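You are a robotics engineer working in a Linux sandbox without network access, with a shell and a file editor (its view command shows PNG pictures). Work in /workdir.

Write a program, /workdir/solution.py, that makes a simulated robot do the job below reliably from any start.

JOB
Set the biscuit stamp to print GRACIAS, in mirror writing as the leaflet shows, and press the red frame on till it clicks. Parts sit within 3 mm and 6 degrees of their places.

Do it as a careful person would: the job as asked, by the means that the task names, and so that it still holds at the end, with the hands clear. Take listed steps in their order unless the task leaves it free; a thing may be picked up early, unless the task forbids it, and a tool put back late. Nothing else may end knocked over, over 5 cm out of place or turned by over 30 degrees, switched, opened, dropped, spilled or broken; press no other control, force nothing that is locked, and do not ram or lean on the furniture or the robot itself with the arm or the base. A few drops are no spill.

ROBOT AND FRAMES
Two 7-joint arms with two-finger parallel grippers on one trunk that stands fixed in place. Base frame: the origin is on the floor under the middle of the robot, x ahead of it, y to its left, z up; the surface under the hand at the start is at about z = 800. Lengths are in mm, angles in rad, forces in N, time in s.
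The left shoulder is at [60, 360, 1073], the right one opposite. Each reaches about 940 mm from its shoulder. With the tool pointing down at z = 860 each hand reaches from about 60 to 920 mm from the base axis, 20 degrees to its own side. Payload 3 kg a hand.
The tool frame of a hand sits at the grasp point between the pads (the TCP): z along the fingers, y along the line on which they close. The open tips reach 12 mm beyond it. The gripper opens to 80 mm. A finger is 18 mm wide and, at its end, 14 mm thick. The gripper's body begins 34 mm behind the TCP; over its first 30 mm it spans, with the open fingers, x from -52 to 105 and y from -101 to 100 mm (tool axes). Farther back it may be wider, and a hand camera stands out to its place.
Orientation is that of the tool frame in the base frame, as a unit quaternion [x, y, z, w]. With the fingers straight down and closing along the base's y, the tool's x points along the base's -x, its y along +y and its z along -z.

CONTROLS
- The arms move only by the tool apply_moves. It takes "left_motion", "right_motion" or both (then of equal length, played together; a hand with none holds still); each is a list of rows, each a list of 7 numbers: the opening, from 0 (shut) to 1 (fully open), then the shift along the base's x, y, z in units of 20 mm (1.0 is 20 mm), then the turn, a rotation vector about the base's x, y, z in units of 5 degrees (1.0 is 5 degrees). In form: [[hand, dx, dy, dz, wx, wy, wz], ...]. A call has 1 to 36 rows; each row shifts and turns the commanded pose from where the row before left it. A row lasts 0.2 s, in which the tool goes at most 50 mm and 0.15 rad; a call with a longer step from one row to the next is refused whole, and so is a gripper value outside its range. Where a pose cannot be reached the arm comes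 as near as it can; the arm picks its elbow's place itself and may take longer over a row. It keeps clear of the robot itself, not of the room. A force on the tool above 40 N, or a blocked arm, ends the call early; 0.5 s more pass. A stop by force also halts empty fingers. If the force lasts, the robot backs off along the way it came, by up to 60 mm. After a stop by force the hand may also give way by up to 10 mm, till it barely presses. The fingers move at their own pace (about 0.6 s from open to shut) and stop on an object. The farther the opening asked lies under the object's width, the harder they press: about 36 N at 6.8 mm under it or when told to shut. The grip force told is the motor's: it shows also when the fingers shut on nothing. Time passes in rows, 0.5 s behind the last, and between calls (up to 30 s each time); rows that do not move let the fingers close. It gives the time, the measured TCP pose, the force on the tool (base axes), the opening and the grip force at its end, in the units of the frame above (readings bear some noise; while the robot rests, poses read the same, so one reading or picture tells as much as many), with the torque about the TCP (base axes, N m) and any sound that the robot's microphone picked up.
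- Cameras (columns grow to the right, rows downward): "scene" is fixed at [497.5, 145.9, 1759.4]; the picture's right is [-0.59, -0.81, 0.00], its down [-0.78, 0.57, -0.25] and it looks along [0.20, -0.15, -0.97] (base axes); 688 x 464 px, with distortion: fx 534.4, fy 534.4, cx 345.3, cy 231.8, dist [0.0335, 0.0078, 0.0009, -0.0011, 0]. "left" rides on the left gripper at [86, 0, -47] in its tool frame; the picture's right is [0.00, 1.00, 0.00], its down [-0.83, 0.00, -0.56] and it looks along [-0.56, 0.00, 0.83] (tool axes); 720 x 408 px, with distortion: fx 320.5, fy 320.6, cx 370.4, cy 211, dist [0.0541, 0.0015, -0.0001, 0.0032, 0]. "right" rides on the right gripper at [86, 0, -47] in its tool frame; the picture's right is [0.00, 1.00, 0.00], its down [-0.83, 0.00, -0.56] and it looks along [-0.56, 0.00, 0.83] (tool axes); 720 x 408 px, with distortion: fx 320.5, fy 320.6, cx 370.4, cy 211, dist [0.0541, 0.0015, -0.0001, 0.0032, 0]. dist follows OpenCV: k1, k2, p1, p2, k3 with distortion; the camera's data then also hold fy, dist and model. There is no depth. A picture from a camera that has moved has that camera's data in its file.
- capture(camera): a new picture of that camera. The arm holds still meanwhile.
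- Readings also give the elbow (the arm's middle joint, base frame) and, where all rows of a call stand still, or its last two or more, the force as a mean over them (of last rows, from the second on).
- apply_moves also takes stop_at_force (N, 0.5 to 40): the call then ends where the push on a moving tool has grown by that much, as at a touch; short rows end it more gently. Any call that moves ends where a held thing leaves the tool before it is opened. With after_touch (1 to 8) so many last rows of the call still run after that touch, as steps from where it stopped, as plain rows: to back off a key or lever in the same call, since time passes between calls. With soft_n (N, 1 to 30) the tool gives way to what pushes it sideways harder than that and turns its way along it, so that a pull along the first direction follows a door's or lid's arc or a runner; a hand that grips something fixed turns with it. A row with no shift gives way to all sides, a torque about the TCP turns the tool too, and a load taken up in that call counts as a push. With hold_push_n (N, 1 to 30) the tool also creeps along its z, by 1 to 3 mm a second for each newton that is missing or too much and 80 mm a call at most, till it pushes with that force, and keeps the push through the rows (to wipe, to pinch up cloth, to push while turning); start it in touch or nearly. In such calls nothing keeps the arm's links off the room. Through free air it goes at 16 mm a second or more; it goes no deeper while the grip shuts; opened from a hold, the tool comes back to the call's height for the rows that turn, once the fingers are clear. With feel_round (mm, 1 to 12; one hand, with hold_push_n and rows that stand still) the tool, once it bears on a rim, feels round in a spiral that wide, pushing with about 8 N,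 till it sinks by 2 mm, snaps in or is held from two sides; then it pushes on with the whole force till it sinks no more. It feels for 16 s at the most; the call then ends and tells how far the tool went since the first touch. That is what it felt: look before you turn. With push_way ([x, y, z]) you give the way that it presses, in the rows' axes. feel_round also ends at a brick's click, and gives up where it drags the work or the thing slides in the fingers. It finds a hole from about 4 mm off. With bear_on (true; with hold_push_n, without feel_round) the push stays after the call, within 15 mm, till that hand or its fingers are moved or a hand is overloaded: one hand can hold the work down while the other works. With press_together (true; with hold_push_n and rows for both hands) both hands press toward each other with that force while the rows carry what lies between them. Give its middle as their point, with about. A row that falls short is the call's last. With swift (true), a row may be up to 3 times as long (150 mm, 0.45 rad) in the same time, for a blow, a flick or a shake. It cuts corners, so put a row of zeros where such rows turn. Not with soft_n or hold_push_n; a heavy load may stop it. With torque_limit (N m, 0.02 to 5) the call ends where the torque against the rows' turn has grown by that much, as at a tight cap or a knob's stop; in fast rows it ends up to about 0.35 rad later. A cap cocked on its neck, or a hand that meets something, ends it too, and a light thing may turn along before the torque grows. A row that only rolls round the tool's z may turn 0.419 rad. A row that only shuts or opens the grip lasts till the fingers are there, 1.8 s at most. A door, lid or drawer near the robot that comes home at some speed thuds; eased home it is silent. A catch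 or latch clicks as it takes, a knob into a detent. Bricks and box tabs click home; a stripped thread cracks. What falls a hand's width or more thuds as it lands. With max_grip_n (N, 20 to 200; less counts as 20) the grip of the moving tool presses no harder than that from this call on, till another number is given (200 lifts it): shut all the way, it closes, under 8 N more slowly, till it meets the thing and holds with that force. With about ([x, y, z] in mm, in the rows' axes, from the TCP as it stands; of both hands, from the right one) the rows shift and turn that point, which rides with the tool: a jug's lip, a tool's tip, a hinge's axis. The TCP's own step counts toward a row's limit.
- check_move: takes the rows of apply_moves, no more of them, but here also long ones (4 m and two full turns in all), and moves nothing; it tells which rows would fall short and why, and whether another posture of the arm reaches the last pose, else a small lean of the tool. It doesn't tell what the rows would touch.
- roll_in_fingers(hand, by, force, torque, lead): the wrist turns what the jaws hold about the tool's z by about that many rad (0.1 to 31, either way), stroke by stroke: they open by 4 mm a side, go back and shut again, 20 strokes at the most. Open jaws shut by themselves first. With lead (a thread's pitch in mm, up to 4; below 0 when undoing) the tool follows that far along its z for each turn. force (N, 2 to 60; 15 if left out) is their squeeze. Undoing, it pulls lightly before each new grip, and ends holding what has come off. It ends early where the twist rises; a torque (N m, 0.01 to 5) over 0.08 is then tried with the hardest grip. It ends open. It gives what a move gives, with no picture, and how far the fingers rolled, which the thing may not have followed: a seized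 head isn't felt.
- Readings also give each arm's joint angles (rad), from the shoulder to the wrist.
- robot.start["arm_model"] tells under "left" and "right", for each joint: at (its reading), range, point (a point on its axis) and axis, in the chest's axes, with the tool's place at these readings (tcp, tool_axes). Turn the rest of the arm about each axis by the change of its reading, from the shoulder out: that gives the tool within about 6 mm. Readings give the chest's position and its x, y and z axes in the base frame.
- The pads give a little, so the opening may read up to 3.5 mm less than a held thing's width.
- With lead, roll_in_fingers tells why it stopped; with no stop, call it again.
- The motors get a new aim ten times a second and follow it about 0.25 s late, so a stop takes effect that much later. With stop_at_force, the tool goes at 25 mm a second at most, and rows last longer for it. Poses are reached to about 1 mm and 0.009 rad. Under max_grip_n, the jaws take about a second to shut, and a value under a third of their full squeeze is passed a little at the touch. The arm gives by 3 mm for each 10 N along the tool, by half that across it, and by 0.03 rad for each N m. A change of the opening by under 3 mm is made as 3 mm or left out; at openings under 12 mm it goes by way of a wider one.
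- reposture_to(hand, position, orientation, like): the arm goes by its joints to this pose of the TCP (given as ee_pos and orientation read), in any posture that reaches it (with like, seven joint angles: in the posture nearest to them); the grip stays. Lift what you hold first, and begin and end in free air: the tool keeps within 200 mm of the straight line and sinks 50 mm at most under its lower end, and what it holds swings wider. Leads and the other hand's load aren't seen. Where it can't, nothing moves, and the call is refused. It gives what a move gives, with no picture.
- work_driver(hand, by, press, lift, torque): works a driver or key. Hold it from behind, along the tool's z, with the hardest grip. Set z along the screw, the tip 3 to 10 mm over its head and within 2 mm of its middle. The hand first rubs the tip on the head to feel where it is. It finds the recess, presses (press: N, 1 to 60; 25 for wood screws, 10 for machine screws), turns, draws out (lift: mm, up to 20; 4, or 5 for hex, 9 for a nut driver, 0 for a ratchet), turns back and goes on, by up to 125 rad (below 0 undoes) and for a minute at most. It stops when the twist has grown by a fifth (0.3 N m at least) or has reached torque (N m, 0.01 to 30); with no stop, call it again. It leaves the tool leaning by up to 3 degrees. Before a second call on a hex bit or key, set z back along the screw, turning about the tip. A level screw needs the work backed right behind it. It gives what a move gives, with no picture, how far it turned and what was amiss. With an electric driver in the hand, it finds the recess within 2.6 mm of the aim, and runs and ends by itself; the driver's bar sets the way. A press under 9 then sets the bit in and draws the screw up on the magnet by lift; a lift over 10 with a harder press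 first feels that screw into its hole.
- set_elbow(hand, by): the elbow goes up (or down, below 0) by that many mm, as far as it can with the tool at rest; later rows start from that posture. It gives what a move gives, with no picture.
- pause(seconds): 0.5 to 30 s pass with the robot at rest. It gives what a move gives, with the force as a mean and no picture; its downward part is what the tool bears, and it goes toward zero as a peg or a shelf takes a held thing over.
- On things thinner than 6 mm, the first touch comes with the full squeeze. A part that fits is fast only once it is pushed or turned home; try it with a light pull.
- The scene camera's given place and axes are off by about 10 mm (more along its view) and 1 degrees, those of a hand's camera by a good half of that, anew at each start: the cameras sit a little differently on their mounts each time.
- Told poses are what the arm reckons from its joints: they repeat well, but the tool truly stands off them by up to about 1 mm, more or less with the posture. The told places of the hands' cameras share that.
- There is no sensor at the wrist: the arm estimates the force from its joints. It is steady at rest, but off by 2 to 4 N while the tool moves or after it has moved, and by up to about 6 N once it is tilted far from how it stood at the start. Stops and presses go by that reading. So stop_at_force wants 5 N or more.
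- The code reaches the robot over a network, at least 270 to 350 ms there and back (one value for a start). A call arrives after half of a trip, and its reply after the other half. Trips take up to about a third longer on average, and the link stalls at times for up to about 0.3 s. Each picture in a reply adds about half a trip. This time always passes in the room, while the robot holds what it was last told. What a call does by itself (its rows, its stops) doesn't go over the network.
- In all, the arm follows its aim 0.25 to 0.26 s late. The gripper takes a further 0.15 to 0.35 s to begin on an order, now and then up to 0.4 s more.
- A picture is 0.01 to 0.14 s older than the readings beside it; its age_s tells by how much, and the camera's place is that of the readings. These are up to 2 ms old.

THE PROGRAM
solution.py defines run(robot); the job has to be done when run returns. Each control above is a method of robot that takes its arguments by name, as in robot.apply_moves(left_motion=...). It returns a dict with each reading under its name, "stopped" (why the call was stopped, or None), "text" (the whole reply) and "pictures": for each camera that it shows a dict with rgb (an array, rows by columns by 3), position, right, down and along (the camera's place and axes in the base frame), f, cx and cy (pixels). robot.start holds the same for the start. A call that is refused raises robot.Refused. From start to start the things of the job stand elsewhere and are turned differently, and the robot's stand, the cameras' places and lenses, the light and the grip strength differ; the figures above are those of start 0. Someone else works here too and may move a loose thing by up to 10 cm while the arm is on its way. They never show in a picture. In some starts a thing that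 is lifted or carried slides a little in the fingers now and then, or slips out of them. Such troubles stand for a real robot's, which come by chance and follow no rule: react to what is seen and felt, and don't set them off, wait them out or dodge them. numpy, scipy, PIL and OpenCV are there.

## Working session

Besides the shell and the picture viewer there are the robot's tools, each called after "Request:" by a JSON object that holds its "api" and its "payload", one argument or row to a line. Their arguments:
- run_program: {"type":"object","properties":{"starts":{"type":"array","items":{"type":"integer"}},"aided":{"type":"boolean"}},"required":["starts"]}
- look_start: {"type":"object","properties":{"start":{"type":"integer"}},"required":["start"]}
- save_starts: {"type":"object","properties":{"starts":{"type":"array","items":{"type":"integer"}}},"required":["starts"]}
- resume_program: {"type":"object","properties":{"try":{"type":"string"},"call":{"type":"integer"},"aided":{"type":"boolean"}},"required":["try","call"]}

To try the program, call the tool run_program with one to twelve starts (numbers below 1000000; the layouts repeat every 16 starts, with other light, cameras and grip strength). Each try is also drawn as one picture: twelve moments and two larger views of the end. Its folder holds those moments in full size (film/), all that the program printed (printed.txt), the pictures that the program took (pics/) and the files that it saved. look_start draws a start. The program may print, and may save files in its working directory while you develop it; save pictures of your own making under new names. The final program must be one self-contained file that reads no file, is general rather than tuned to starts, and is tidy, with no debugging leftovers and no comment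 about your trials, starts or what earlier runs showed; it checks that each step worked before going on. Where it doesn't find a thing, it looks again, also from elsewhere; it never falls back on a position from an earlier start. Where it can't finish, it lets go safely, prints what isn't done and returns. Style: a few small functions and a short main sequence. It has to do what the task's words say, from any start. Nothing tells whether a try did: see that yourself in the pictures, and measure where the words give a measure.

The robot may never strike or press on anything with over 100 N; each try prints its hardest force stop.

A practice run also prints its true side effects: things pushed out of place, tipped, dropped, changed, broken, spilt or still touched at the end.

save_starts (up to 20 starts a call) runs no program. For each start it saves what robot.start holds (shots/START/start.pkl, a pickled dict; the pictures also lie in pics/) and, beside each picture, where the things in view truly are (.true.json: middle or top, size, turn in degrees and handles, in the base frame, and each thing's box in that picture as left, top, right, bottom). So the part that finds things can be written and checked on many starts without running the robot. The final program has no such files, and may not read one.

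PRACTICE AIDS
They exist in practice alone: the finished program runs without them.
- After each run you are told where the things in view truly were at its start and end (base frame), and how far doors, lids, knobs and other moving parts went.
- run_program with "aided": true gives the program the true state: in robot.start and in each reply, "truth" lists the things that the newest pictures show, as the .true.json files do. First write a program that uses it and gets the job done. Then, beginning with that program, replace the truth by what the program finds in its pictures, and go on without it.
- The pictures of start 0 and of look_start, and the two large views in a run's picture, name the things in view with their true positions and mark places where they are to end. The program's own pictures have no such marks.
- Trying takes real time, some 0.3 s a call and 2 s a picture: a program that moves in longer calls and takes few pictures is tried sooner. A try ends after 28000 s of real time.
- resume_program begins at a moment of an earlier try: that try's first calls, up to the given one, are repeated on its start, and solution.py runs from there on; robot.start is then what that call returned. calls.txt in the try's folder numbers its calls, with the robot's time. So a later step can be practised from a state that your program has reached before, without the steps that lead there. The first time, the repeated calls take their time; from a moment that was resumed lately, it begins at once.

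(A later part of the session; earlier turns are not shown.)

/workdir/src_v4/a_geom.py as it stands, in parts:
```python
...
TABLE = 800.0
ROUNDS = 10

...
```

```bash
cd /workdir; cat src/f_job.py src/z_dev.py
```

```text
# ---------------------------------------------------------------- keeping track of things

def varied(poses, count):
    """A few of the poses whose orientations differ most, with the camera's steepest among them."""
    flat = poses[:, :3, :3].reshape(-1, 9)
    chosen = [poses[:, 2, 0].argmax()]
    while len(chosen) < count:
        chosen.append(norm(flat[:, None] - flat[chosen], axis=2).min(1).argmax())
    return poses[chosen]


class Bench:
    """The arms, and what is known about the things in front of them."""

    def __init__(self, robot):
        self.arms, self.scene = [Arm(robot, name) for name in ("left", "right")], Camera(robot, "scene")
        self.ground, self.random = Relief(np.full(Relief.SIZE, TABLE + 240, np.float32)), np.random.default_rng(0)
        self.board = self.leaflet = self.block = self.frame = None
        self.loose, self.letters, self.clicked = [], set(), False

    def tiles(self):
        return [t for t in self.loose if t.shape is TILE]

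    def scenery(self, without=None):
        return [t for t in self.loose + [self.board, self.leaflet] if t is not without]

    def relief(self, *without):
        return self.ground.among([t for t in self.loose if t not in without])

    def seat(self, letters):
        """Count the tiles in these pockets as a part of the block."""
        self.letters, self.block.shape = letters, stamp(letters)

    def send(self, arm, goal):
        """Move one arm, with the other out of its way."""
        relief = self.relief()
        for other in self.arms:
            if other is not arm:
                other.park(relief)
        arm.go(goal, relief)

    def look_round(self, arm, point, distances, count, relief):
        """Pictures of a point from several sides, as far as the arm gets there."""
        poses, views = arm.lookouts(point, distances, relief), []
        poses = varied(poses, count) if len(poses) else [arm.pose]
        for T in sorted(poses, key=lambda T: arm.side * arm.coordinates(T[None])[0, 5]):
            with suppress(Trouble):
                arm.go(T, relief)
            views.append(arm.look())
            if arm.load:
                views[-1] = views[-1].without(arm.load)
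        arm.park(relief)
        return views

    def tour(self):
        """Pictures from above with the arms out of the way, and from both hands from several sides."""
        for arm in self.arms:
            arm.rise()
            arm.opening = 0 if arm.load else 80
            arm.park(self.relief())
        views = [self.scene.look()]
        board, relief = find_board(views), Relief()
        relief.add(apply(board.pose, corners([box(700, 400, 0, 110)])))
        for y in range(0, 200, 10):
            relief.add(apply(board.pose, corners([((-255, 140 + y, 0), (255, 400, min(1.38 * y + 10, 260)))])))
        for arm in self.arms:
            target = board.place + (0, 90 * arm.side, 0) + self.random.uniform(-20, 20, 3)
            views += self.look_round(arm, target, (270, 330), 5, relief.among([]))
        return views

    def survey(self):
        """Find everything anew."""
        views, cameras = self.tour(), [self.scene] + [arm.camera for arm in self.arms]
        held = [arm.load for arm in self.arms if arm.load]
        self.board = calibrate(views, cameras)
        self.leaflet, self.loose = find_leaflet(views, self.board), []
        for name, find in (("block", find_block), ("frame", find_frame)):
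            if getattr(self, name) not in held:
                part, agreement = find(views, self.board, self.leaflet, self.scenery())
                note('survey', name, agreement, step_between(np.eye(4), inv(self.board.pose) @ part.pose))
                if agreement < 0.42:
                    raise Trouble("the %s is not to be seen" % name)
                setattr(self, name, part)
                self.loose.append(part)
        self.ground = find_relief(views, self.board, self.leaflet, self.loose)
        found = [self.tile_among([spot], views) for spot in self.spots(views, 0.45)]
        self.loose += [tile for tile in found if tile and tile.letter]
        fit(self.loose + [self.board], views, (5, 4, 3, 3, 2, 2, 1.5), self.scenery(), cameras + views)
        if not held:
            self.read_word(views)
            self.ground = find_relief(views, self.board, self.leaflet, self.loose)
            self.search(views)
        for tile in self.tiles():
            tile.pose = levelled(tile.pose)
        self.ground = find_relief(views, self.board, self.leaflet, self.loose)
        note('SURVEY', ''.join(t.letter or '?' for t in self.tiles()), sorted(self.letters))

    def spots(self, views, least):
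        """Where tiles may lie that are not known yet."""
        known = Relief(np.where(self.ground.heights > TABLE + 100, self.ground.heights, np.float32(TABLE))).among(self.loose)
        return tile_spots(views, self.board, self.leaflet, self.block, known, least)

    def tile_among(self, spots, views):
        """The likeliest tile at one of these spots, or None."""
        relief = Relief().among([self.board, self.block, self.frame])
        found = [find_tile(spot, views, relief, self.scenery()) for spot in spots]
        for (m, t), spot in zip(found, spots):
            if not t or m < 0.85 or not t.letter or lean_of(t.pose) > 5:
                note('  spot', apply(inv(self.board.pose), spot[:3, 3]), m, *([t.letter, apply(inv(self.board.pose) @ t.pose, MIDDLE), lean_of(t.pose)] if t else []))
        return max(found, key=lambda pair: pair[0], default=(0, None))[1]

    def lacking(self):
        """Whether there are too few tiles for the rest of the word."""
        found = Counter(tile.letter for tile in self.tiles())
        wanted = Counter(letter for index, letter in enumerate(WORD) if index not in self.letters)
        return sum((wanted - found).values()) > found[None]

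    def search(self, views):
        """As long as tiles are lacking, look closely at the spots where one may lie."""
        tried = []
        while self.lacking() and len(tried) < 6:
            points = [s[:3, 3] for s in self.spots(views, 0) if all(norm(s[:3, 3] - point) > 15 for point in tried)]
            if not points:
                return
            tried.append(points[0])
            note('CLOSER', apply(inv(self.board.pose), points[0]))
            relief = self.relief()
            arm = max(self.arms, key=lambda arm: len(arm.lookouts(points[0], (180, 230), relief)))
            close = self.look_round(arm, points[0], (180, 230), 4, relief)
            fit(self.loose + [self.board], close, (4, 3, 2, 2), self.scenery(), close, firmness=(30,) * 6)
            views += close
            self.read_word(views)
            tile = self.tile_among([s for s in self.spots(views, 0) if norm(s[:3, 3] - points[0]) < 30][:2], views)
            self.loose += [tile] if tile else []

    def read_word(self, views):
        """See which letters sit in their pockets. A new word is set so that it stands upright below the leaflet."""
        readings = []
        for block in (Thing(BLOCK, self.block.pose @ turn(z=yaw)) for yaw in (0, 180)):
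            letters = {i for i in range(len(WORD)) if holds(block, i, views, self.scenery(self.block))}
            readings.append((len(letters) + block.pose[:3, 1] @ self.board.pose[:3, 1] / 3, block.pose, letters))
        _, self.block.pose, letters = max(readings, key=lambda reading: reading[0])
        self.seat(letters)

    def track(self, arm, thing):
        """Take a close picture, and bring the poses of a resting thing and of the arm's load up to date."""
        view, others = arm.look(), self.scenery(thing)
        if arm.load:
            arm.measure_load(view)
            others.append(arm.load)

        def support(guess):
            tiles = [guess] if thing.shape is TILE else [Thing(TILE, pockets(guess, i)[0]) for i in self.letters]
            return redness(guess, [view]) if thing is self.frame else sum(read_letter(t, [view], others) for t in tiles)

        if thing.shape is TILE:
            guesses = [nudged(thing.pose, np.array([x, y, 0, 0, 0, yaw]))
                       for (x, y), yaw in product([(0, 0), *product((-2, 2), repeat=2)], (0, -12, 12))]
        else:
            guesses = [thing.pose @ shift(x, y) for x, y in [(0, 0), *product(range(-6, 7, 2), (-1.5, 1.5))]]
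        found, agreement = best_fit(thing.shape, guesses, [view], CLOSE, others, support, firmness=(0.1, 0.1, 30, 10, 10, 0.05))
        note('track', kind(thing), agreement, step_between(thing.pose, found.pose), lean_of(found.pose))
        if agreement < 0.42:
            raise Trouble("the %s is not where it was" % thing.shape.name)
        thing.pose, thing.letter = found.pose, found.letter or thing.letter
        return view

    def inspect(self):
        """Read the word from above, and make sure that it is whole."""
        choices, relief = [], self.relief()
        for arm in self.arms:
            for T in arm.lookouts(self.block.place + self.random.uniform(-15, 15, 3), (170, 220), relief):
                eye = inv(self.block.pose) @ T @ arm.eye
                choices.append((abs(eye[0, 0]) - eye[2, 2] - norm(step_between(arm.pose, T)) / 2000, arm, T))
        _, arm, T = max(choices, key=lambda choice: choice[0])
        with suppress(Trouble):
            self.send(arm, T)
        view = self.track(arm, self.frame if self.clicked else self.block)
        if self.clicked:
            self.block.pose = self.frame.pose @ shift(z=12)
        self.read_word([view])
        if len(self.letters) < len(WORD):
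            raise Trouble("the word is not whole")
        return True


# ---------------------------------------------------------------- handling

def approach(bench, arm, thing, pose):
    """Look at a thing from this pose, and tell whether it is what and where it was taken to be."""
    known = copy(thing)
    bench.send(arm, pose)
    bench.track(arm, thing)
    return thing.letter == known.letter and sits_at(thing, [known.pose], 8, 15)


def take(bench, arm, thing, grasp):
    """Grip a thing and lift it, unless a close look calls for a new plan."""
    arm.opening = grasp.opening
    if not approach(bench, arm, thing, shift(z=45) @ thing.pose @ grasp.pose):
        return
    goal = thing.pose @ grasp.pose
    up = unit((0, 0, 1) - goal[:3, 1] * goal[2, 1])
    arm.slide(shift(*32 * up) @ goal)
    free = arm.lower(goal, 4, 8)
    note('at', free, step_between(goal, arm.pose))
    if not free and norm(step_between(goal, arm.pose)[:3]) > 3:
        raise Trouble("something is in the way of the fingers")
    arm.seize(thing, grasp)
    bench.loose.remove(thing)
    arm.slide(shift(z=45) @ arm.pose)


def release(bench, arm):
    thing, arm.load = arm.load, None
    arm.grip(arm.grasp.opening)
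    thing.pose = arm.pose @ arm.hold
    bench.loose.append(thing)
    arm.slide(shift(z=45) @ arm.pose)
    return thing


def set_down(bench, arm, place):
    """Put the load down, and see how it has come to rest."""
    goal = place @ inv(arm.hold)
    bench.send(arm, shift(z=30) @ goal)
    free = arm.lower(shift(z=0.5) @ goal, 3, 6)
    note('down', free, step_between(goal, arm.pose))
    if arm.pose[2, 3] - goal[2, 3] > 10:
        raise Trouble("something is in the way of the " + arm.load.shape.name)
    thing = release(bench, arm)
    if thing.shape is TILE:
        thing.pose = settled(thing.pose)
    thing.pose = shift(z=surface(bench.board, thing.place) - apply(thing.pose, thing.shape.corners)[:, 2].min()) @ thing.pose
    bench.track(arm, thing)


def drag(bench, thing):
    """Press a finger tip on a part and draw it into the open."""
    arm, finger, way = plan_drag(thing, bench.arms, bench.board, bench.relief(thing))
    note('DRAG', kind(thing), arm.name, finger.opening, arm.coordinates(finger.pose[None])[0], way)
    arm.opening = finger.opening
    if not approach(bench, arm, thing, shift(z=28) @ top_of(thing, way) @ finger.pose @ shift(z=-20)):
        return
    goal = top_of(thing, way) @ finger.pose
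    arm.slide(shift(z=16) @ goal)
    free = arm.lower(shift(z=-5) @ goal, 1.5, 6)
    note('touch', free, step_between(goal, arm.pose))
    if free or arm.pose[2, 3] > goal[2, 3] + 6:
        raise Trouble("the finger did not come down on the " + thing.shape.name)
    arm.follow([shift(*share * way - (0, 0, 2)) @ arm.pose for share in np.linspace(0, 1, 21)])
    note('dragged', step_between(goal, arm.pose), [l for l in arm.text.split('\n') if l.startswith(arm.name + '_force')])
    thing.pose = shift(*way) @ thing.pose
    arm.slide(shift(z=28) @ arm.pose @ shift(z=-20))
    bench.track(arm, thing)


def hand_over(bench, frame):
    """Pass a frame that is held by its underside or side to the other hand, which takes it by its top."""
    giver, taker = sorted(bench.arms, key=lambda arm: arm.load is not frame)
    giver.measure_load(giver.look())
    pose, grasp = plan_handover(giver, taker, bench.relief())
    note('HANDOVER', giver.name, pose[:3, 3], giver.coordinates((pose @ inv(giver.hold))[None])[0], taker.coordinates((pose @ grasp.pose)[None])[0])
    bench.send(giver, pose @ inv(giver.hold))
    frame.pose, taker.opening = giver.pose @ giver.hold, 80
    taker.go(frame.pose @ grasp.pose @ shift(z=-60), bench.relief())
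    free = taker.lower(frame.pose @ grasp.pose, 5, 10)
    note('at', free, step_between(frame.pose @ grasp.pose, taker.pose))
    taker.seize(frame, grasp)
    giver.load = None
    giver.grip(giver.grasp.opening)
    giver.slide(giver.pose @ shift(z=-60))


def turn_over(bench, frame, least):
    """Bring a frame that lies on its back or side to lie with its top up."""
    if frame in bench.loose:
        choices, merit = offers(bench.arms, frame, bench.relief(frame), least)
        arm, choice = np.unravel_index(merit.argmax(), merit.shape)
        take(bench, bench.arms[arm], frame, choices[choice])
    if frame not in bench.loose:
        hand_over(bench, frame)
        carry(bench, frame, None, set_down)


def carry(bench, thing, goals, finish, least=-np.inf):
    """Take a thing, at a grasp of at least this merit, to a goal or to a place on the way there."""
    relief, holders = bench.relief(thing), [arm for arm in bench.arms if arm.load is thing]
    if thing is bench.frame and (DOWN @ holders[0].hold if holders else thing.pose)[2, 2] < 0.6:
        return turn_over(bench, thing, least)
    goals = goals or spare_places(thing.shape, bench.board, relief)
    if holders:
        choices = holders, [holders[0].grasp._replace(squared=inv(holders[0].hold), neat=True)], np.zeros((1, 1))
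    else:
        choices = bench.arms, *offers(bench.arms, thing, relief, least)
    arm, grasp, place, last = plan(thing, *choices, goals, bench.board, relief)
    note('PLAN', kind(thing), arm.name, grasp[2:], 180 - lean_of(thing.pose @ grasp.pose), 180 - lean_of(place @ grasp.squared), last)
    if not holders:
        take(bench, arm, thing, grasp)
    if arm.load:
        (finish if last else set_down)(bench, arm, place)


def make_room(bench, thing):
    """Move a part of the stamp away that keeps the hands from a thing."""
    now, zone = ease(bench.arms, thing, bench.relief(thing)), Thing(Shape("zone", [box(100, 100, 0, 40)]), shift(*thing.place))
    parts = [t for t in bench.loose if t is not thing and t.letter in (None, *WORD)]
    for part in sorted(parts, key=lambda t: t is bench.block):
        with suppress(NoWay):
            if ease(bench.arms, thing, bench.relief(thing, part)) > now + 1:
                note('ROOM', kind(part), 'for', kind(thing))
                return carry(bench, part, spare_places(part.shape, bench.board, bench.relief(part).among([zone])), set_down)
    raise NoWay("nothing can be moved out of the way")


def advance(bench, things, goals=None, finish=set_down):
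    """Make one move that brings one of the things nearer to a goal, or without goals, out of the way.

    A secure grasp is best. Where there is none, the thing is drawn into the open or room is made, if that can be done.
    """
    helps = (drag, make_room) if things and things[0].shape is TILE else (make_room, drag)
    moves = [(carry, t, goals, finish, -4) for t in things]
    moves += [(move, t) for move, t in product(helps, things) if t in bench.loose and t is not bench.block]
    moves += [(carry, t, goals, finish) for t in things]
    for move, *arguments in moves:
        with suppress(NoWay):
            return move(bench, *arguments)
    raise NoWay("no hand can get at a part")


def mate(bench, arm, place, entry, spread):
    """Lower the load to its place in the block, whose rim it passes `entry` above that.

    Where the load lands on the rim it is tried again a little aside; the height at which it landed
    tells how far the camera misjudged it along the line of sight.
    """
    seat, misses = inv(bench.block.pose) @ place, []

    def tool(height, aside=(0, 0)):
        return bench.block.pose @ shift(*aside, height) @ seat @ inv(arm.hold)

    def height():
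        return arm.pose[2, 3] - tool(0)[2, 3]

    bench.send(arm, tool(entry + 34))
    for attempt in range(12):
        view = bench.track(arm, bench.block)
        ray = unit(arm.load.place - view.pose[:3, 3]) @ bench.block.pose[:3, :3]
        aside = np.mean(misses[-3:] or [0]) * ray[:2] * ray[2] / (ray[2] ** 2 + 0.05)
        aside += spread * np.sqrt(attempt) * np.array([1.5 * np.cos(2.4 * attempt), np.sin(2.4 * attempt)])
        arm.slide(tool(entry + 20, aside))
        for level, step in ((entry + 6, 5), (entry + 2.5, 3), (-2, 1.5)):
            if not arm.lower(tool(level, aside), step, 6):
                break
        if 1.5 < height() < entry - 3:
            arm.lower(shift(z=-height() - 2) @ arm.pose, 1, 10)
        note('MATE', attempt, aside, step_between(tool(0), arm.pose) @ np.kron(np.eye(2), bench.block.pose[:3, :3]))
        if height() < 2.5:
            return
        misses += [height() - entry + 0.5] * int(abs(height() - entry) < 3)
        arm.slide(tool(entry + 34))
    raise Trouble("the %s does not go into its place" % arm.load.shape.name)


def insert(bench, arm, place):
    """Set the tile in the hand into its pocket, and see that it sits there."""
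    index = min(range(len(WORD)), key=lambda i: norm(step_between(pockets(bench.block, i)[0], place)[:3]))
    mate(bench, arm, place, 9, 0.35)
    bench.loose.remove(release(bench, arm))
    bench.seat(bench.letters | {index})
    if not holds(bench.block, index, [bench.track(arm, bench.block)], bench.scenery(bench.block)):
        raise Trouble("the letter %s does not sit in its pocket" % WORD[index])


def press(bench, arm, place):
    """Set the frame in the hand over the letters and press it till it clicks."""
    mate(bench, arm, place, 12, 0.7)
    for force in (30, 34, 37):
        arm.lower(shift(z=-14) @ arm.pose, 1, force)
        bench.clicked = "snap" in arm.text or "click" in arm.text
        note('PRESS', force, bench.clicked, step_between(place @ inv(arm.hold), arm.pose))
        if bench.clicked:
            release(bench, arm).pose = seats(bench.block)[0]
            return
    raise Trouble("the frame does not click")


# ---------------------------------------------------------------- the job

def strays(bench):
    """What is left in a hand, or has come to lie on the block."""
    def on_block(thing):
        return (abs(apply(inv(bench.block.pose) @ thing.pose, thing.shape.points))[:, :2] < (93, 26)).all(1).any()

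    return [arm.load for arm in bench.arms if arm.load] or [t for t in bench.loose if t is not bench.block and on_block(t)]


def place_block(bench):
    """Move a block that is tilted, overhangs or is hard to reach to a better place."""
    block, choices = bench.block, [g for g in GRASPS["tile"] if g.width == 22]
    places = [pockets(block, index)[0] for index in range(len(WORD))]
    reach = merits(bench.arms, places, choices, bench.relief()).max((0, 2))
    note('reach', reach)
    handy = np.delete(reach, list(bench.letters)).min(initial=0) > -2
    for _ in range(4):
        if handy and lean_of(block.pose) < 2.5 and np.ptp(surface(bench.board, apply(block.pose, 0.95 * BLOCK.corners))) == 0:
            return
        advance(bench, [block])
        handy = True


def set_letter(bench, index):
    """Bring a tile with this letter of the word into its pocket. Tiles that can't be read are stood up first."""
    for _ in range(10):
        if index in bench.letters:
            return
        right, unread = ([t for t in bench.tiles() if t.letter == letter] for letter in (WORD[index], None))
        if not right + unread:
            raise Trouble("no tile with the letter %s is to be seen" % WORD[index])
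        try:
            advance(bench, sorted(right, key=lambda t: -t.pose[2, 2]), pockets(bench.block, index), insert)
        except NoWay:
            advance(bench, unread)
    raise Trouble("the letter %s is not set" % WORD[index])


def press_frame(bench):
    for _ in range(5):
        advance(bench, [bench.frame], seats(bench.block), press)
        if bench.clicked:
            return
    raise Trouble("the frame is not on")


def assemble(bench):
    """Look at everything, and go on with the job from where it stands."""
    if bench.clicked:
        return True
    bench.survey()
    if strays(bench):
        advance(bench, strays(bench))
        return False
    with suppress(NoWay):
        place_block(bench)
    for index in range(len(WORD)):
        set_letter(bench, index)
    bench.inspect()
    press_frame(bench)
    return True


def let_go(bench, arm):
    """Lower what the hand holds, however it sits there, onto a free spot."""
    if arm.load:
        goal = shift(*free_spots(bench.board, bench.relief(), 1)[0]) @ DOWN
        bench.send(arm, shift(z=120) @ goal)
        arm.lower(shift(z=14) @ goal, 4, 6)
        release(bench, arm)


def withdraw(bench):
    for arm in bench.arms:
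        arm.rise()
        let_go(bench, arm)
        arm.park(bench.relief())
    return True


def persist(step, bench, rounds):
    """Repeat a step till it tells that it is done; whatever goes wrong only ends a round."""
    for _ in range(rounds):
        try:
            if step(bench):
                return True
        except Exception as trouble:
            print("Trouble:", trouble)
            trouble_note(trouble)
    return False


def run(robot):
    bench = Bench(robot)
    persist(assemble, bench, ROUNDS)
    if bench.clicked:
        persist(Bench.inspect, bench, 3)
    persist(withdraw, bench, 3)
    missing = [letter for index, letter in enumerate(WORD) if index not in bench.letters]
    if missing:
        print("Not seen in their pockets:", " ".join(missing))
    print("The frame has clicked on." if bench.clicked else "Not done: the frame is not pressed on.")


import pickle, traceback, os
LOG, NOTES, LAST, MATES = [], [], {}, []
def note(*a):
    def f(x):
        if isinstance(x, (tuple, list)): return '(' + ' '.join(map(f, x)) + ')'
        if isinstance(x, np.ndarray): return '[' + ' '.join('%.1f' % v for v in x.ravel()) + ']'
        return '%.2f' % x if isinstance(x, float) else str(x)
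    if a[0] == 'MATE': MATES.append((len(LOG) - 1, LAST['r']))
    NOTES.append('%d/%d %.0fs ' % (LAST.get('n', 0), len(LOG) - 1, LAST.get('clock', 0)) + ' '.join(map(f, a)))
def trouble_note(t):
    note('TROUBLE', t)
    if not isinstance(t, Trouble): note(traceback.format_exc())
    elif 'did not get where' in str(t): note('  text', LAST['r']['text'].replace('\n', ' | '), LAST.get('goal'))
def kind(t): return 'tile ' + (t.letter or '?') if t.shape is TILE else t.shape.name
class Spy:
    def __init__(s, robot): s.robot, s.start, s.Refused = robot, robot.start, robot.Refused
    def __getattr__(s, name):
        def call(**k):
            LAST['n'] = LAST.get('n', 0) + 1
            r = getattr(s.robot, name)(**k)
            LAST['clock'] = r.get('clock', LAST.get('clock', 0))
            if name == 'capture':
                b = LAST['bench']; c = [a.camera for a in b.arms] + [b.scene]
                ts = b.loose + [a.load for a in b.arms if a.load]
                st = dict(things=[(kind(t), t.pose, t.letter) for t in ts], clicked=b.clicked, seated=sorted(b.letters),
                          grasps={a.name: tuple(a.grasp) if a.grasp else None for a in b.arms}, cams={x.name: (x.mount, x.cast) for x in c},
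                          arms={a.name: (a.width, a.hold if a.load else None, ts.index(a.load) if a.load else None) for a in b.arms},
                          fixed=(b.board.pose, b.leaflet.pose) if b.leaflet else None)
                pic = dict(r['pictures'][k['camera']]); pic['rgb'] = cv2.imencode('.png', pic['rgb'])[1]
                LOG.append(dict(cam=k['camera'], pic=pic, truth=r.get('truth'), r=LAST.get('r'), st=st, n=LAST['n']))
            else:
                LAST['r'] = {a: v for a, v in r.items() if a not in ('pictures', 'truth')}
                odd = [l for l in r['text'].split('\n') if any(w in l.lower() for w in ('reach', 'heard', 'click', 'thud', 'slip', 'blocked')) and not l.startswith('stopped')]
                if odd or r['stopped'] and 'changed by as much' not in r['stopped']: note('  !', name, str(r['stopped'])[:70], [l[:90] for l in odd])
            return r
        return call
_go = Arm.go
def _spy_go(self, goal, relief):
    LAST['goal'] = self.coordinates(goal[None])[0]; _go(self, goal, relief)
Arm.go = _spy_go
_run, _init = run, Bench.__init__
def _spy_init(self, robot):
    LAST['bench'] = self; now = robot.start
    if now.get('clock', 0) > 1:
        name = min((l.split() for l in open('/workdir/resume.txt')), key=lambda w: abs(float(w[1]) - now['clock']))[0]
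        robot.start = pickle.load(open('/workdir/runs/%s/log.pkl' % name, 'rb'))['start']; LAST['start'] = robot.start
    _init(self, robot)
    if now.get('clock', 0) > 1:
        self.ground = Relief(np.full(Relief.SIZE, TABLE + 70, np.float32))
        for a in self.arms: a.read(now); a.aim, a.settled = a.pose, 0
Bench.__init__ = _spy_init
def run(robot):
    try:
        _run(Spy(robot))
    except Exception:
        note(traceback.format_exc()); print(traceback.format_exc()[-150:])
    finally:
        pickle.dump(dict(log=LOG, mates=MATES, start={k: v for k, v in LAST.get('start', robot.start).items()}), open('log.pkl', 'wb'))
        open('notes.txt', 'w').write('\n'.join(NOTES) + '\n')
```

```bash
cd /workdir; sed -i 's/^ROUNDS = 10/ROUNDS = 14/' src/a_geom.py; sh mk.sh; cat brief.py; ls runs | tail -20
```

```text
import sys,re
for run in sys.argv[1:]:
    print('==',run); line=''
    for l in open(f'runs/{run}/notes.txt'):
        w=l.split(); 
        if len(w)<3: continue
        tag=w[2]
        if tag=='PLAN':
            print(line); m=re.match(r'.*PLAN (?:tile )?(\S+) (\w)\w+ \((\S+) (\S+) (\S+) (\w)\w+\) (\S+) (\S+) (\w)',l); line='%s %s %s g%s/%s%s %2.0f>%2.0f%s'%(w[0],m[1],m[2],m[3],m[4],'' if m[6]=='T' else '!',float(m[7]),float(m[8]),'' if m[9]=='T' else ' stage'); first=True
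        elif tag=='DRAG': print(line); line=w[0]+' '+' '.join(w[2:])
        elif tag in('touch','dragged'): line+=' '+' '.join(w[2:7])
        elif tag=='at': line+=' at%s%s'%('' if w[3]=='True' else 'X',w[6])
        elif tag=='width': line+=' w'+w[3][:-1]
        elif tag=='load':
            v=re.findall(r'-?\d+\.\d+',l.split('load')[1]); v=list(map(float,v))
            if first or max(abs(v[1]),abs(v[3]))>0.8 or abs(v[5])>2: line+=' L%.2f(%.1f %.1f p%.0f)'%(v[0],v[1],v[3],v[5])
            first=False
        elif tag=='MATE': v=re.findall(r'-?\d+\.\d+',l.split(']')[1]); line+=' '+v[2]
        elif tag=='PRESS': line+=' P'+w[3]+w[4][0]+w[7]
        elif tag in('ROOM','HANDOVER','CLOSER'): line+='\n  '+w[0]+' '+' '.join(w[2:7])
        elif tag=='TROUBLE': line+='\n  '+w[0]+' T:'+' '.join(w[3:])
        elif tag=='SURVEY': line+='\n  '+w[0]+' S:'+' '.join(w[3:])
        elif tag=='!' and 'snap' not in l: line+=' !'+' '.join(w[4:])[:50]
    print(line)
023_start13
023_start14
023_start3
023_start4
023_start5
023_start6
023_start9
024_start9
025_start0
025_start1
025_start10
025_start11
025_start13
025_start2
025_start3
025_start4
025_start5
025_start8
026_start1
027_start11
```

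Request:
{"api": "run_program", "payload": {
  "starts": [19,29,26,20,25,16,30]
}}

```text
start 19: the program ran to its end; ended at 860 s after 345 calls; force stops 0; side effects: none; picture: runs/028_start19/film.png
truly, at the start (base frame, mm): stamp block middle [720.0, -70.0, 831.0], turned -90.0 degrees; letter g tile middle [597.0, -128.0, 824.0], turned -117.0 degrees; letter r tile middle [823.0, 33.0, 809.0], turned -25.0 degrees; letter a tile middle [689.0, -233.0, 824.0], turned 71.0 degrees; letter c tile middle [532.0, 110.0, 824.0], turned -32.0 degrees; letter i tile middle [579.0, -320.0, 812.0], turned 88.0 degrees; letter a tile middle [733.0, 133.0, 824.0], turned 103.0 degrees; letter s tile middle [748.0, -281.0, 824.0], turned -73.0 degrees; stamp frame middle [499.0, -145.0, 816.0], turned 88.0 degrees; letter u tile middle [635.0, 120.0, 824.0], turned -87.0 degrees; letter p tile middle [640.0, -260.0, 824.0], turned 92.0 degrees; wooden biscuit press middle [565.0, 405.0, 843.0], turned 90.0 degrees; letter e tile middle [720.0, 65.0, 824.0], turned -91.0 degrees; dough ball middle [697.0, -355.0, 820.0]; white thread middle [614.0, -458.0, 801.0]; weighing scale middle [838.0, 350.0, 858.0], turned 90.0 degrees
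truly, at the end (base frame, mm): stamp block middle [636.0, -13.0, 831.0], turned -90.0 degrees; letter g tile middle [636.0, -79.0, 854.0], turned -90.0 degrees; letter r tile middle [635.0, -57.0, 854.0], turned -90.0 degrees; letter a tile middle [635.0, -35.0, 854.0], turned -90.0 degrees; letter c tile middle [635.0, -13.0, 854.0], turned -90.0 degrees; letter i tile middle [635.0, 9.0, 854.0], turned 90.0 degrees; letter a tile middle [635.0, 31.0, 854.0], turned -90.0 degrees; letter s tile middle [635.0, 53.0, 854.0], turned -90.0 degrees; stamp frame middle [636.0, -13.0, 848.0], turned 90.0 degrees; wooden biscuit press middle [565.0, 405.0, 843.0], turned 90.0 degrees; dough ball middle [703.0, -432.0, 820.0]; white thread middle [614.0, -458.0, 801.0]; dough ball middle [684.0, -565.0, 818.0]; dough ball middle [728.0, -515.0, 819.0]; dough ball middle [697.0, -355.0, 820.0]; dough ball middle [772.0, -443.0, 817.0]
truly, parts that move: scale power key slides from 0 (shut) to 2 (open) mm: -0 at the start, -0 to -0 on the way, -0 at the end; scale tare key slides from 0 (shut) to 2 (open) mm: -0 at the start, -0 to -0 on the way, -0 at the end
Trouble: the fingers did not get hold of the tile
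Trouble: the tile slipped out of the fingers
Trouble: the tile slipped out of the fingers
The frame has clicked on.

start 29: the program ran to its end; ended at 1440 s after 518 calls; force stops 0; side effects: none; picture: runs/028_start29/film.png
truly, at the start (base frame, mm): stamp block middle [813.0, 38.0, 819.0], turned -90.0 degrees; letter g tile middle [603.0, 177.0, 824.0], turned -23.0 degrees; letter r tile middle [733.0, -158.0, 824.0], turned 163.0 degrees; letter a tile middle [658.0, 96.0, 824.0], turned 62.0 degrees; letter c tile middle [776.0, -154.0, 824.0], turned -55.0 degrees; letter i tile middle [648.0, 261.0, 812.0], turned 28.0 degrees; letter a tile middle [485.0, -146.0, 809.0], turned 105.0 degrees; letter s tile middle [544.0, 197.0, 824.0], turned 60.0 degrees; stamp frame middle [807.0, 252.0, 810.0], turned -93.0 degrees; letter p tile middle [660.0, 210.0, 824.0], turned -88.0 degrees; dough ball middle [603.0, 305.0, 820.0]; weighing scale middle [462.0, -400.0, 858.0], turned -90.0 degrees; dough ball middle [597.0, 383.0, 820.0]; small green board middle [640.0, 20.0, 806.0], turned 90.0 degrees; dough ball middle [528.0, 393.0, 817.0]; dough block middle [424.0, 309.0, 811.0]
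truly, at the end (base frame, mm): stamp block middle [814.0, 38.0, 819.0], turned -90.0 degrees; letter g tile middle [815.0, 104.0, 842.0], turned 90.0 degrees; letter r tile middle [814.0, 82.0, 842.0], turned 90.0 degrees; letter a tile middle [814.0, 60.0, 842.0], turned 89.0 degrees; letter c tile middle [814.0, 38.0, 842.0], turned 90.0 degrees; letter i tile middle [650.0, 269.0, 812.0], turned 27.0 degrees; letter a tile middle [661.0, 23.0, 824.0], turned 60.0 degrees; letter s tile middle [544.0, 197.0, 824.0], turned 60.0 degrees; stamp frame middle [807.0, 252.0, 810.0], turned -93.0 degrees; dough ball middle [616.0, 515.0, 818.0]; dough ball middle [572.0, 465.0, 819.0]; weighing scale middle [462.0, -400.0, 858.0], turned -90.0 degrees; dough ball middle [551.0, 541.0, 820.0]; wooden biscuit press middle [735.0, -455.0, 843.0], turned -90.0 degrees; dough ball middle [597.0, 383.0, 820.0]; dough ball middle [495.0, 485.0, 819.0]
truly, parts that move: scale tare key slides from 0 (shut) to 2 (open) mm: -0 at the start, -0 to -0 on the way, -0 at the end
Trouble: no hand can get at a part
Trouble: no hand can get at a part
Trouble: no hand can get at a part
Trouble: no hand can get at a part
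Trouble: no hand can get at a part
Trouble: no hand can get at a part
Trouble: no hand can get at a part
Trouble: no hand can get at a part
Trouble: no hand can get at a part
Trouble: no hand can get at a part
Trouble: no hand can get at a part
Trouble: no hand can get at a part
Trouble: no hand can get at a part
Trouble: no hand can get at a part
Not seen in their pockets: I A S
Not done: the frame is not pressed on.

start 26: the program ran to its end; ended at 836 s after 335 calls; force stops 1, the hardest at 42 N; side effects: none; picture: runs/028_start26/film.png
truly, at the start (base frame, mm): stamp block middle [501.0, -108.0, 830.0], turned 163.0 degrees; letter g tile middle [743.0, -305.0, 824.0], turned -54.0 degrees; letter r tile middle [590.0, 78.0, 824.0], turned -136.0 degrees; letter a tile middle [694.0, -355.0, 816.0], turned -1.0 degrees; letter c tile middle [665.0, 27.0, 824.0], turned -37.0 degrees; letter i tile middle [702.0, -311.0, 824.0], turned -175.0 degrees; letter a tile middle [629.0, -13.0, 824.0], turned 94.0 degrees; letter s tile middle [582.0, -380.0, 812.0], turned -77.0 degrees; stamp frame middle [519.0, -251.0, 822.0], turned 43.0 degrees; letter u tile middle [635.0, 70.0, 824.0], turned -87.0 degrees; letter p tile middle [640.0, -310.0, 824.0], turned 92.0 degrees; letter e tile middle [720.0, 15.0, 824.0], turned -91.0 degrees; dough ball middle [697.0, -405.0, 820.0]; wooden biscuit press middle [565.0, 355.0, 843.0], turned 90.0 degrees; weighing scale middle [838.0, 300.0, 858.0], turned 90.0 degrees; dough ball middle [703.0, -482.0, 820.0]
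truly, at the end (base frame, mm): stamp block middle [621.0, -101.0, 831.0], turned 150.0 degrees; letter g tile middle [678.0, -135.0, 854.0], turned -30.0 degrees; letter r tile middle [660.0, -123.0, 854.0], turned -30.0 degrees; letter a tile middle [583.0, -79.0, 854.0], turned -30.0 degrees; letter c tile middle [621.0, -101.0, 854.0], turned -31.0 degrees; letter i tile middle [602.0, -90.0, 854.0], turned 150.0 degrees; letter a tile middle [640.0, -112.0, 854.0], turned -30.0 degrees; letter s tile middle [564.0, -68.0, 854.0], turned -31.0 degrees; stamp frame middle [621.0, -101.0, 848.0], turned 150.0 degrees; dough ball middle [703.0, -482.0, 820.0]; dough ball middle [697.0, -405.0, 820.0]; white thread middle [614.0, -508.0, 801.0]; wooden biscuit press middle [565.0, 355.0, 843.0], turned 90.0 degrees; dough ball middle [728.0, -565.0, 819.0]; dough ball middle [684.0, -615.0, 818.0]; dough ball middle [772.0, -493.0, 817.0]
Trouble: the tile slipped out of the fingers
Trouble: the tile slipped out of the fingers
Trouble: the tile slipped out of the fingers
The frame has clicked on.

start 20: the program ran to its end; ended at 482 s after 208 calls; force stops 0; side effects: none; picture: runs/028_start20/film.png
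truly, at the start (base frame, mm): stamp block middle [720.0, -20.0, 831.0], turned -90.0 degrees; letter g tile middle [728.0, -238.0, 824.0], turned -176.0 degrees; letter r tile middle [763.0, 113.0, 824.0], turned 95.0 degrees; letter a tile middle [576.0, -122.0, 824.0], turned -36.0 degrees; letter c tile middle [656.0, 58.0, 824.0], turned 60.0 degrees; letter i tile middle [779.0, -253.0, 818.0], turned 27.0 degrees; letter a tile middle [758.0, 168.0, 824.0], turned 13.0 degrees; letter s tile middle [602.0, -309.0, 812.0], turned 27.0 degrees; stamp frame middle [563.0, -30.0, 822.0], turned 29.0 degrees; letter p tile middle [640.0, -210.0, 824.0], turned 92.0 degrees; wooden biscuit press middle [565.0, 455.0, 843.0], turned 90.0 degrees; letter u tile middle [635.0, 170.0, 824.0], turned -87.0 degrees; dough ball middle [697.0, -305.0, 820.0]; small green board middle [660.0, -20.0, 806.0], turned -90.0 degrees; weighing scale middle [838.0, 400.0, 858.0], turned 90.0 degrees; dough ball middle [703.0, -382.0, 820.0]
truly, at the end (base frame, mm): stamp block middle [722.0, -19.0, 831.0], turned -90.0 degrees; letter g tile middle [721.0, -84.0, 854.0], turned -90.0 degrees; letter r tile middle [722.0, -63.0, 854.0], turned -90.0 degrees; letter a tile middle [722.0, -41.0, 854.0], turned -90.0 degrees; letter c tile middle [722.0, -19.0, 854.0], turned -90.0 degrees; letter i tile middle [722.0, 3.0, 854.0], turned -90.0 degrees; letter a tile middle [722.0, 26.0, 854.0], turned -90.0 degrees; letter s tile middle [722.0, 47.0, 854.0], turned 90.0 degrees; stamp frame middle [722.0, -19.0, 848.0], turned 90.0 degrees; dough ball middle [684.0, -515.0, 818.0]; dough ball middle [728.0, -465.0, 819.0]; dough ball middle [703.0, -382.0, 820.0]; white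 thread middle [614.0, -408.0, 801.0]; dough ball middle [749.0, -540.0, 820.0]; weighing scale middle [838.0, 400.0, 858.0], turned 90.0 degrees; dough ball middle [772.0, -393.0, 817.0]
The frame has clicked on.

start 25: the program ran to its end; ended at 566 s after 229 calls; force stops 0; side effects: none; picture: runs/028_start25/film.png
truly, at the start (base frame, mm): stamp block middle [770.0, -70.0, 831.0], turned -90.0 degrees; letter g tile middle [630.0, -338.0, 812.0], turned 72.0 degrees; letter r tile middle [623.0, -26.0, 824.0], turned 32.0 degrees; letter a tile middle [680.0, -321.0, 812.0], turned 146.0 degrees; letter c tile middle [803.0, 113.0, 824.0], turned -28.0 degrees; letter i tile middle [797.0, -260.0, 824.0], turned -172.0 degrees; letter a tile middle [816.0, 64.0, 824.0], turned 135.0 degrees; letter s tile middle [686.0, -141.0, 824.0], turned -2.0 degrees; stamp frame middle [557.0, -7.0, 817.0], turned 90.0 degrees; letter p tile middle [690.0, -260.0, 824.0], turned 92.0 degrees; small green board middle [710.0, -70.0, 806.0], turned -90.0 degrees; letter u tile middle [685.0, 120.0, 824.0], turned -87.0 degrees; dough ball middle [747.0, -355.0, 820.0]; wooden biscuit press middle [615.0, 405.0, 843.0], turned 90.0 degrees; letter e tile middle [770.0, 65.0, 824.0], turned -91.0 degrees; dough ball middle [753.0, -432.0, 820.0]
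truly, at the end (base frame, mm): stamp block middle [774.0, -68.0, 831.0], turned -90.0 degrees; letter g tile middle [774.0, -133.0, 854.0], turned -90.0 degrees; letter r tile middle [774.0, -112.0, 854.0], turned -90.0 degrees; letter a tile middle [773.0, -90.0, 854.0], turned -90.0 degrees; letter c tile middle [774.0, -68.0, 854.0], turned -89.0 degrees; letter i tile middle [773.0, -46.0, 854.0], turned -90.0 degrees; letter a tile middle [774.0, -24.0, 854.0], turned -90.0 degrees; letter s tile middle [774.0, -2.0, 854.0], turned -90.0 degrees; stamp frame middle [774.0, -68.0, 848.0], turned 90.0 degrees; white thread middle [664.0, -458.0, 801.0]; dough ball middle [753.0, -432.0, 820.0]; dough ball middle [734.0, -565.0, 818.0]; dough ball middle [778.0, -515.0, 819.0]; dough ball middle [747.0, -355.0, 820.0]; dough ball middle [822.0, -443.0, 817.0]; dough ball middle [799.0, -590.0, 820.0]
Trouble: the tile is not where it was
The frame has clicked on.

start 16: the program ran to its end; ended at 2015 s after 728 calls; force stops 0; side effects: none; picture: runs/028_start16/film.png
truly, at the start (base frame, mm): stamp block middle [766.0, -18.0, 831.0], turned -89.0 degrees; letter g tile middle [681.0, -268.0, 812.0], turned -39.0 degrees; letter r tile middle [674.0, 102.0, 824.0], turned 56.0 degrees; letter a tile middle [700.0, -296.0, 812.0], turned -95.0 degrees; letter c tile middle [811.0, 113.0, 824.0], turned -89.0 degrees; letter i tile middle [792.0, -190.0, 824.0], turned -89.0 degrees; letter a tile middle [592.0, 28.0, 824.0], turned 69.0 degrees; letter s tile middle [648.0, -125.0, 824.0], turned -7.0 degrees; stamp frame middle [533.0, 171.0, 816.0], turned 37.0 degrees; letter p tile middle [689.0, -209.0, 824.0], turned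 93.0 degrees; small green board middle [706.0, -19.0, 806.0], turned -89.0 degrees; dough ball middle [747.0, -305.0, 820.0]; letter u tile middle [678.0, 171.0, 824.0], turned -87.0 degrees; wooden biscuit press middle [615.0, 455.0, 843.0], turned 90.0 degrees; dough ball middle [753.0, -382.0, 820.0]; white thread middle [664.0, -408.0, 801.0]
truly, at the end (base frame, mm): stamp block middle [761.0, -18.0, 831.0], turned -93.0 degrees; letter g tile middle [758.0, -84.0, 854.0], turned -93.0 degrees; letter r tile middle [759.0, -62.0, 854.0], turned -93.0 degrees; letter a tile middle [760.0, -40.0, 854.0], turned -93.0 degrees; letter c tile middle [761.0, -18.0, 854.0], turned -93.0 degrees; letter i tile middle [624.0, 59.0, 824.0], turned -180.0 degrees; letter a tile middle [764.0, 25.0, 854.0], turned -93.0 degrees; letter s tile middle [765.0, 47.0, 854.0], turned -94.0 degrees; stamp frame middle [533.0, 171.0, 816.0], turned 37.0 degrees; dough ball middle [734.0, -515.0, 818.0]; white thread middle [664.0, -408.0, 801.0]; dough ball middle [778.0, -465.0, 819.0]; dough ball middle [753.0, -382.0, 820.0]; dough ball middle [799.0, -540.0, 820.0]; dough ball middle [774.0, -629.0, 819.0]; dough ball middle [747.0, -305.0, 820.0]
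Trouble: the tile is not where it was
Trouble: the tile slipped out of the fingers
Trouble: the frame is not where it was
Trouble: the frame is not to be seen
Trouble: the frame is not to be seen
Trouble: the frame is not to be seen
Trouble: the frame is not to be seen
Trouble: no hand can get at a part
Trouble: the frame is not to be seen
Trouble: the frame is not to be seen
Trouble: the frame is not to be seen
Trouble: the frame is not to be seen
Not done: the frame is not pressed on.

start 30: the program ran to its end; ended at 471 s after 217 calls; force stops 0; side effects: none; picture: runs/028_start30/film.png
truly, at the start (base frame, mm): stamp block middle [624.0, -41.0, 831.0], turned 102.0 degrees; letter g tile middle [899.0, -175.0, 824.0], turned 152.0 degrees; letter r tile middle [891.0, 94.0, 824.0], turned -80.0 degrees; letter a tile middle [757.0, -115.0, 824.0], turned -7.0 degrees; letter c tile middle [729.0, 64.0, 824.0], turned -115.0 degrees; letter i tile middle [719.0, -101.0, 824.0], turned -91.0 degrees; letter a tile middle [721.0, 127.0, 824.0], turned -109.0 degrees; letter s tile middle [847.0, -261.0, 812.0], turned -150.0 degrees; stamp frame middle [605.0, -253.0, 817.0], turned -178.0 degrees; letter u tile middle [735.0, 170.0, 824.0], turned -87.0 degrees; letter p tile middle [740.0, -210.0, 824.0], turned 92.0 degrees; dough ball middle [797.0, -305.0, 820.0]; white thread middle [714.0, -408.0, 801.0]; dough ball middle [803.0, -382.0, 820.0]; wooden biscuit press middle [665.0, 455.0, 843.0], turned 90.0 degrees; letter e tile middle [820.0, 115.0, 824.0], turned -91.0 degrees
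truly, at the end (base frame, mm): stamp block middle [561.0, -57.0, 819.0], turned 90.0 degrees; letter g tile middle [561.0, -123.0, 842.0], turned -90.0 degrees; letter r tile middle [560.0, -101.0, 842.0], turned -90.0 degrees; letter a tile middle [561.0, -13.0, 842.0], turned -90.0 degrees; letter c tile middle [561.0, -57.0, 842.0], turned -90.0 degrees; letter i tile middle [560.0, -35.0, 842.0], turned 90.0 degrees; letter a tile middle [560.0, -79.0, 842.0], turned -90.0 degrees; letter s tile middle [560.0, 9.0, 842.0], turned 91.0 degrees; stamp frame middle [561.0, -57.0, 836.0], turned -90.0 degrees; wooden biscuit press middle [665.0, 455.0, 843.0], turned 90.0 degrees; white thread middle [714.0, -408.0, 801.0]; dough ball middle [784.0, -515.0, 818.0]; dough ball middle [803.0, -382.0, 820.0]; dough ball middle [828.0, -465.0, 819.0]; dough ball middle [849.0, -540.0, 820.0]; dough ball middle [797.0, -305.0, 820.0]
The frame has clicked on.
```

```bash
cd /workdir; python3 brief.py 028_start29 028_start16 | cut -c1-220
```

```text
== 028_start29

  27/10 CLOSER [-165.0 151.0 2.7]
  37/14 S:CGISPEARU? ()
37/14 G l g22/34 10>10 at0.2 w21.1 L0.63(-0.2 -0.2 p0) 8.3 7.6 0.1
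64/19 R r g22/34  0> 0 stage at-0.2 w21.1
76/21 R l g22/34 10>10 at0.3 w20.9 L0.61(-0.1 0.0 p-0) 0.8
94/24 A l g22/34 20>20 at0.1 w20.9 L0.66(0.0 0.2 p0) 0.3
109/27 C r g22/34  0> 0 stage at0.5 w21.1
122/29 C l g22/34 30>30 at-0.3 w21.1 L0.61(-0.2 0.2 p-0) 8.5 0.5
144/33 DRAG tile I left 0 [-5.6 0.0 13.9 0.0 15.0 0.0] [30.0 -0.0 -0.1] touch False [0.3 -0.3 3.2 dragged [30.5 0.7 3.0 -0.2
151/35 DRAG tile I left 0 [-5.6 0.0 13.9 0.0 15.0 0.0] [-29.0 7.8 0.1] touch False [0.4 -0.2 3.2 dragged [-28.7 7.2 3.1 0.3
158/37 DRAG tile ? left 80 [-5.6 47.0 13.9 0.0 15.0 -180.0] [0.0 60.0 0.0] touch False [0.8 -0.1 0.4 dragged [0.7 58.8 0.1 -0.5
166/39 ? l g26/38 10>10 stage at-0.4 w25.2
177/41 ? l g22/34 40>30 stage at-0.1 w20.9
  189/43 T:no hand can get at a part
  217/54 S:ISPUEA (0 1 2 3)
  217/54 T:no hand can get at a part
  241/65 S:PISUEA (0 1 2 3)
  241/65 T:no hand can get at a part
  268/76 S:UAEISP (0 1 2 3)
  268/76 T:no hand can get at a part
  293/87 S:PSIUEA (0 1 2 3)
  293/87 T:no hand can get at a part
  317/98 S:ISPEAU (0 1 2 3)
  317/98 T:no hand can get at a part
  342/109 S:ISPEUA (0 1 2 3)
  342/109 T:no hand can get at a part
  367/120 S:ISPUAE (0 1 2 3)
  367/120 T:no hand can get at a part
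  392/131 S:IPEAUS (0 1 2 3)
  392/131 T:no hand can get at a part
  415/142 S:ISEUPA (0 1 2 3)
  415/142 T:no hand can get at a part
  441/153 S:ISEPUA (0 1 2 3)
  441/153 T:no hand can get at a part
  468/164 S:IPASUE (0 1 2 3)
  468/164 T:no hand can get at a part
  494/175 S:IAPSUE (0 1 2 3)
  494/175 T:no hand can get at a part
  518/186 S:IPSEAU (0 1 2 3)
  518/186 T:no hand can get at a part
== 028_start16

  26/10 CLOSER [-325.0 -86.0 3.3]
  36/14 CLOSER [190.0 -20.0 14.8]
  45/18 CLOSER [247.0 -28.0 2.8]
  55/22 CLOSER [276.0 -10.0 2.9]
  65/26 S:AURSECIPGA ()
65/26 G r g22/34  0> 0 at0.1 w21.1 L0.66(0.2 0.6 p-0) 7.2 9.0 L0.61(-0.0 3.0 p-0) -0.2
92/31 R l g22/34 30>30
  95/32 T:the tile is not where it was
  121/43 CLOSER [-299.0 -48.0 2.7]
  132/47 CLOSER [-190.0 -25.0 14.9]
  141/51 CLOSER [-187.0 43.0 14.9]
  151/55 CLOSER [-135.0 59.0 14.9]
  160/59 CLOSER [-146.0 184.0 2.9]
  169/63 CLOSER [-121.0 185.0 3.1]
  179/67 S:IPSAAURE? (0)
179/67 R l g22/34 20>20 at0.7 w21.1 L0.72(-0.2 -0.3 p-0) 0.4
194/70 A r g22/34 20>20 at-0.3 w21.1 !stopped in row 20 (right hand): the held thing lef
  204/71 T:the tile slipped out of the fingers
  232/82 CLOSER [5.0 -9.0 15.0]
  242/86 CLOSER [-126.0 107.0 15.0]
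  251/90 S:PISA?C (0 1)
251/90 A r g18/30  0> 0 stage at-0.1 w17.4
262/92 A r g22/34 10>10 at0.4 w21.1 L0.60(0.0 -0.7 p0) 0.7
278/95 C l g18/30 10>10 stage at0.3 w17.4
291/97 C r g22/34 10>10 at0.6 w21.1 L0.57(-0.1 -0.6 p-0) 0.7
308/100 I r g22/34 10>10 at-0.5 w21.1 L0.58(0.2 3.4 p-0) 1.6
324/103 ? r g26/38  0> 0 stage at-1.1 w25.2
335/105 ? r g22/34 40>30 stage at-0.1 w21.1
347/107 A l g22/34 20>20 at-0.0 w21.1 L0.72(-0.3 -0.0 p0) -0.2
363/110 S l g22/34  0> 0 at-0.5 w21.1 L0.72(-0.2 0.1 p0) 0.6
380/114 DRAG frame left 80 [-6.2 49.9 24.7 12.0 -45.0 -180.0] [-30.6 51.6 0.1]
  382/115 T:the frame is not where it was
  410/126 T:the frame is not to be seen
  434/137 S:PS (0 1 2 3 4 5)
434/137 S l g22/34 30>30 at-0.4 w21.1
  473/150 T:the frame is not to be seen
  498/161 T:the frame is not to be seen
  521/172 T:the frame is not to be seen
  546/183 CLOSER [-24.0 -98.0 15.0]
  559/187 S:P? (0 1 2 3 4 5)
559/187 ? l g22/34 40>30 stage at0.2 w21.1
571/189 S l g22/34 10>10 at-0.2 w21.1 L0.70(-0.1 -0.5 p-0) 0.6
  588/193 T:no hand can get at a part
  614/204 T:the frame is not to be seen
  639/215 T:the frame is not to be seen
  663/226 T:the frame is not to be seen
  688/237 T:the frame is not to be seen
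  713/248 S:PI (0 1 2 3 4 5 6)
713/248 I r g22/34  9> 0 at-0.1 w21.1
```

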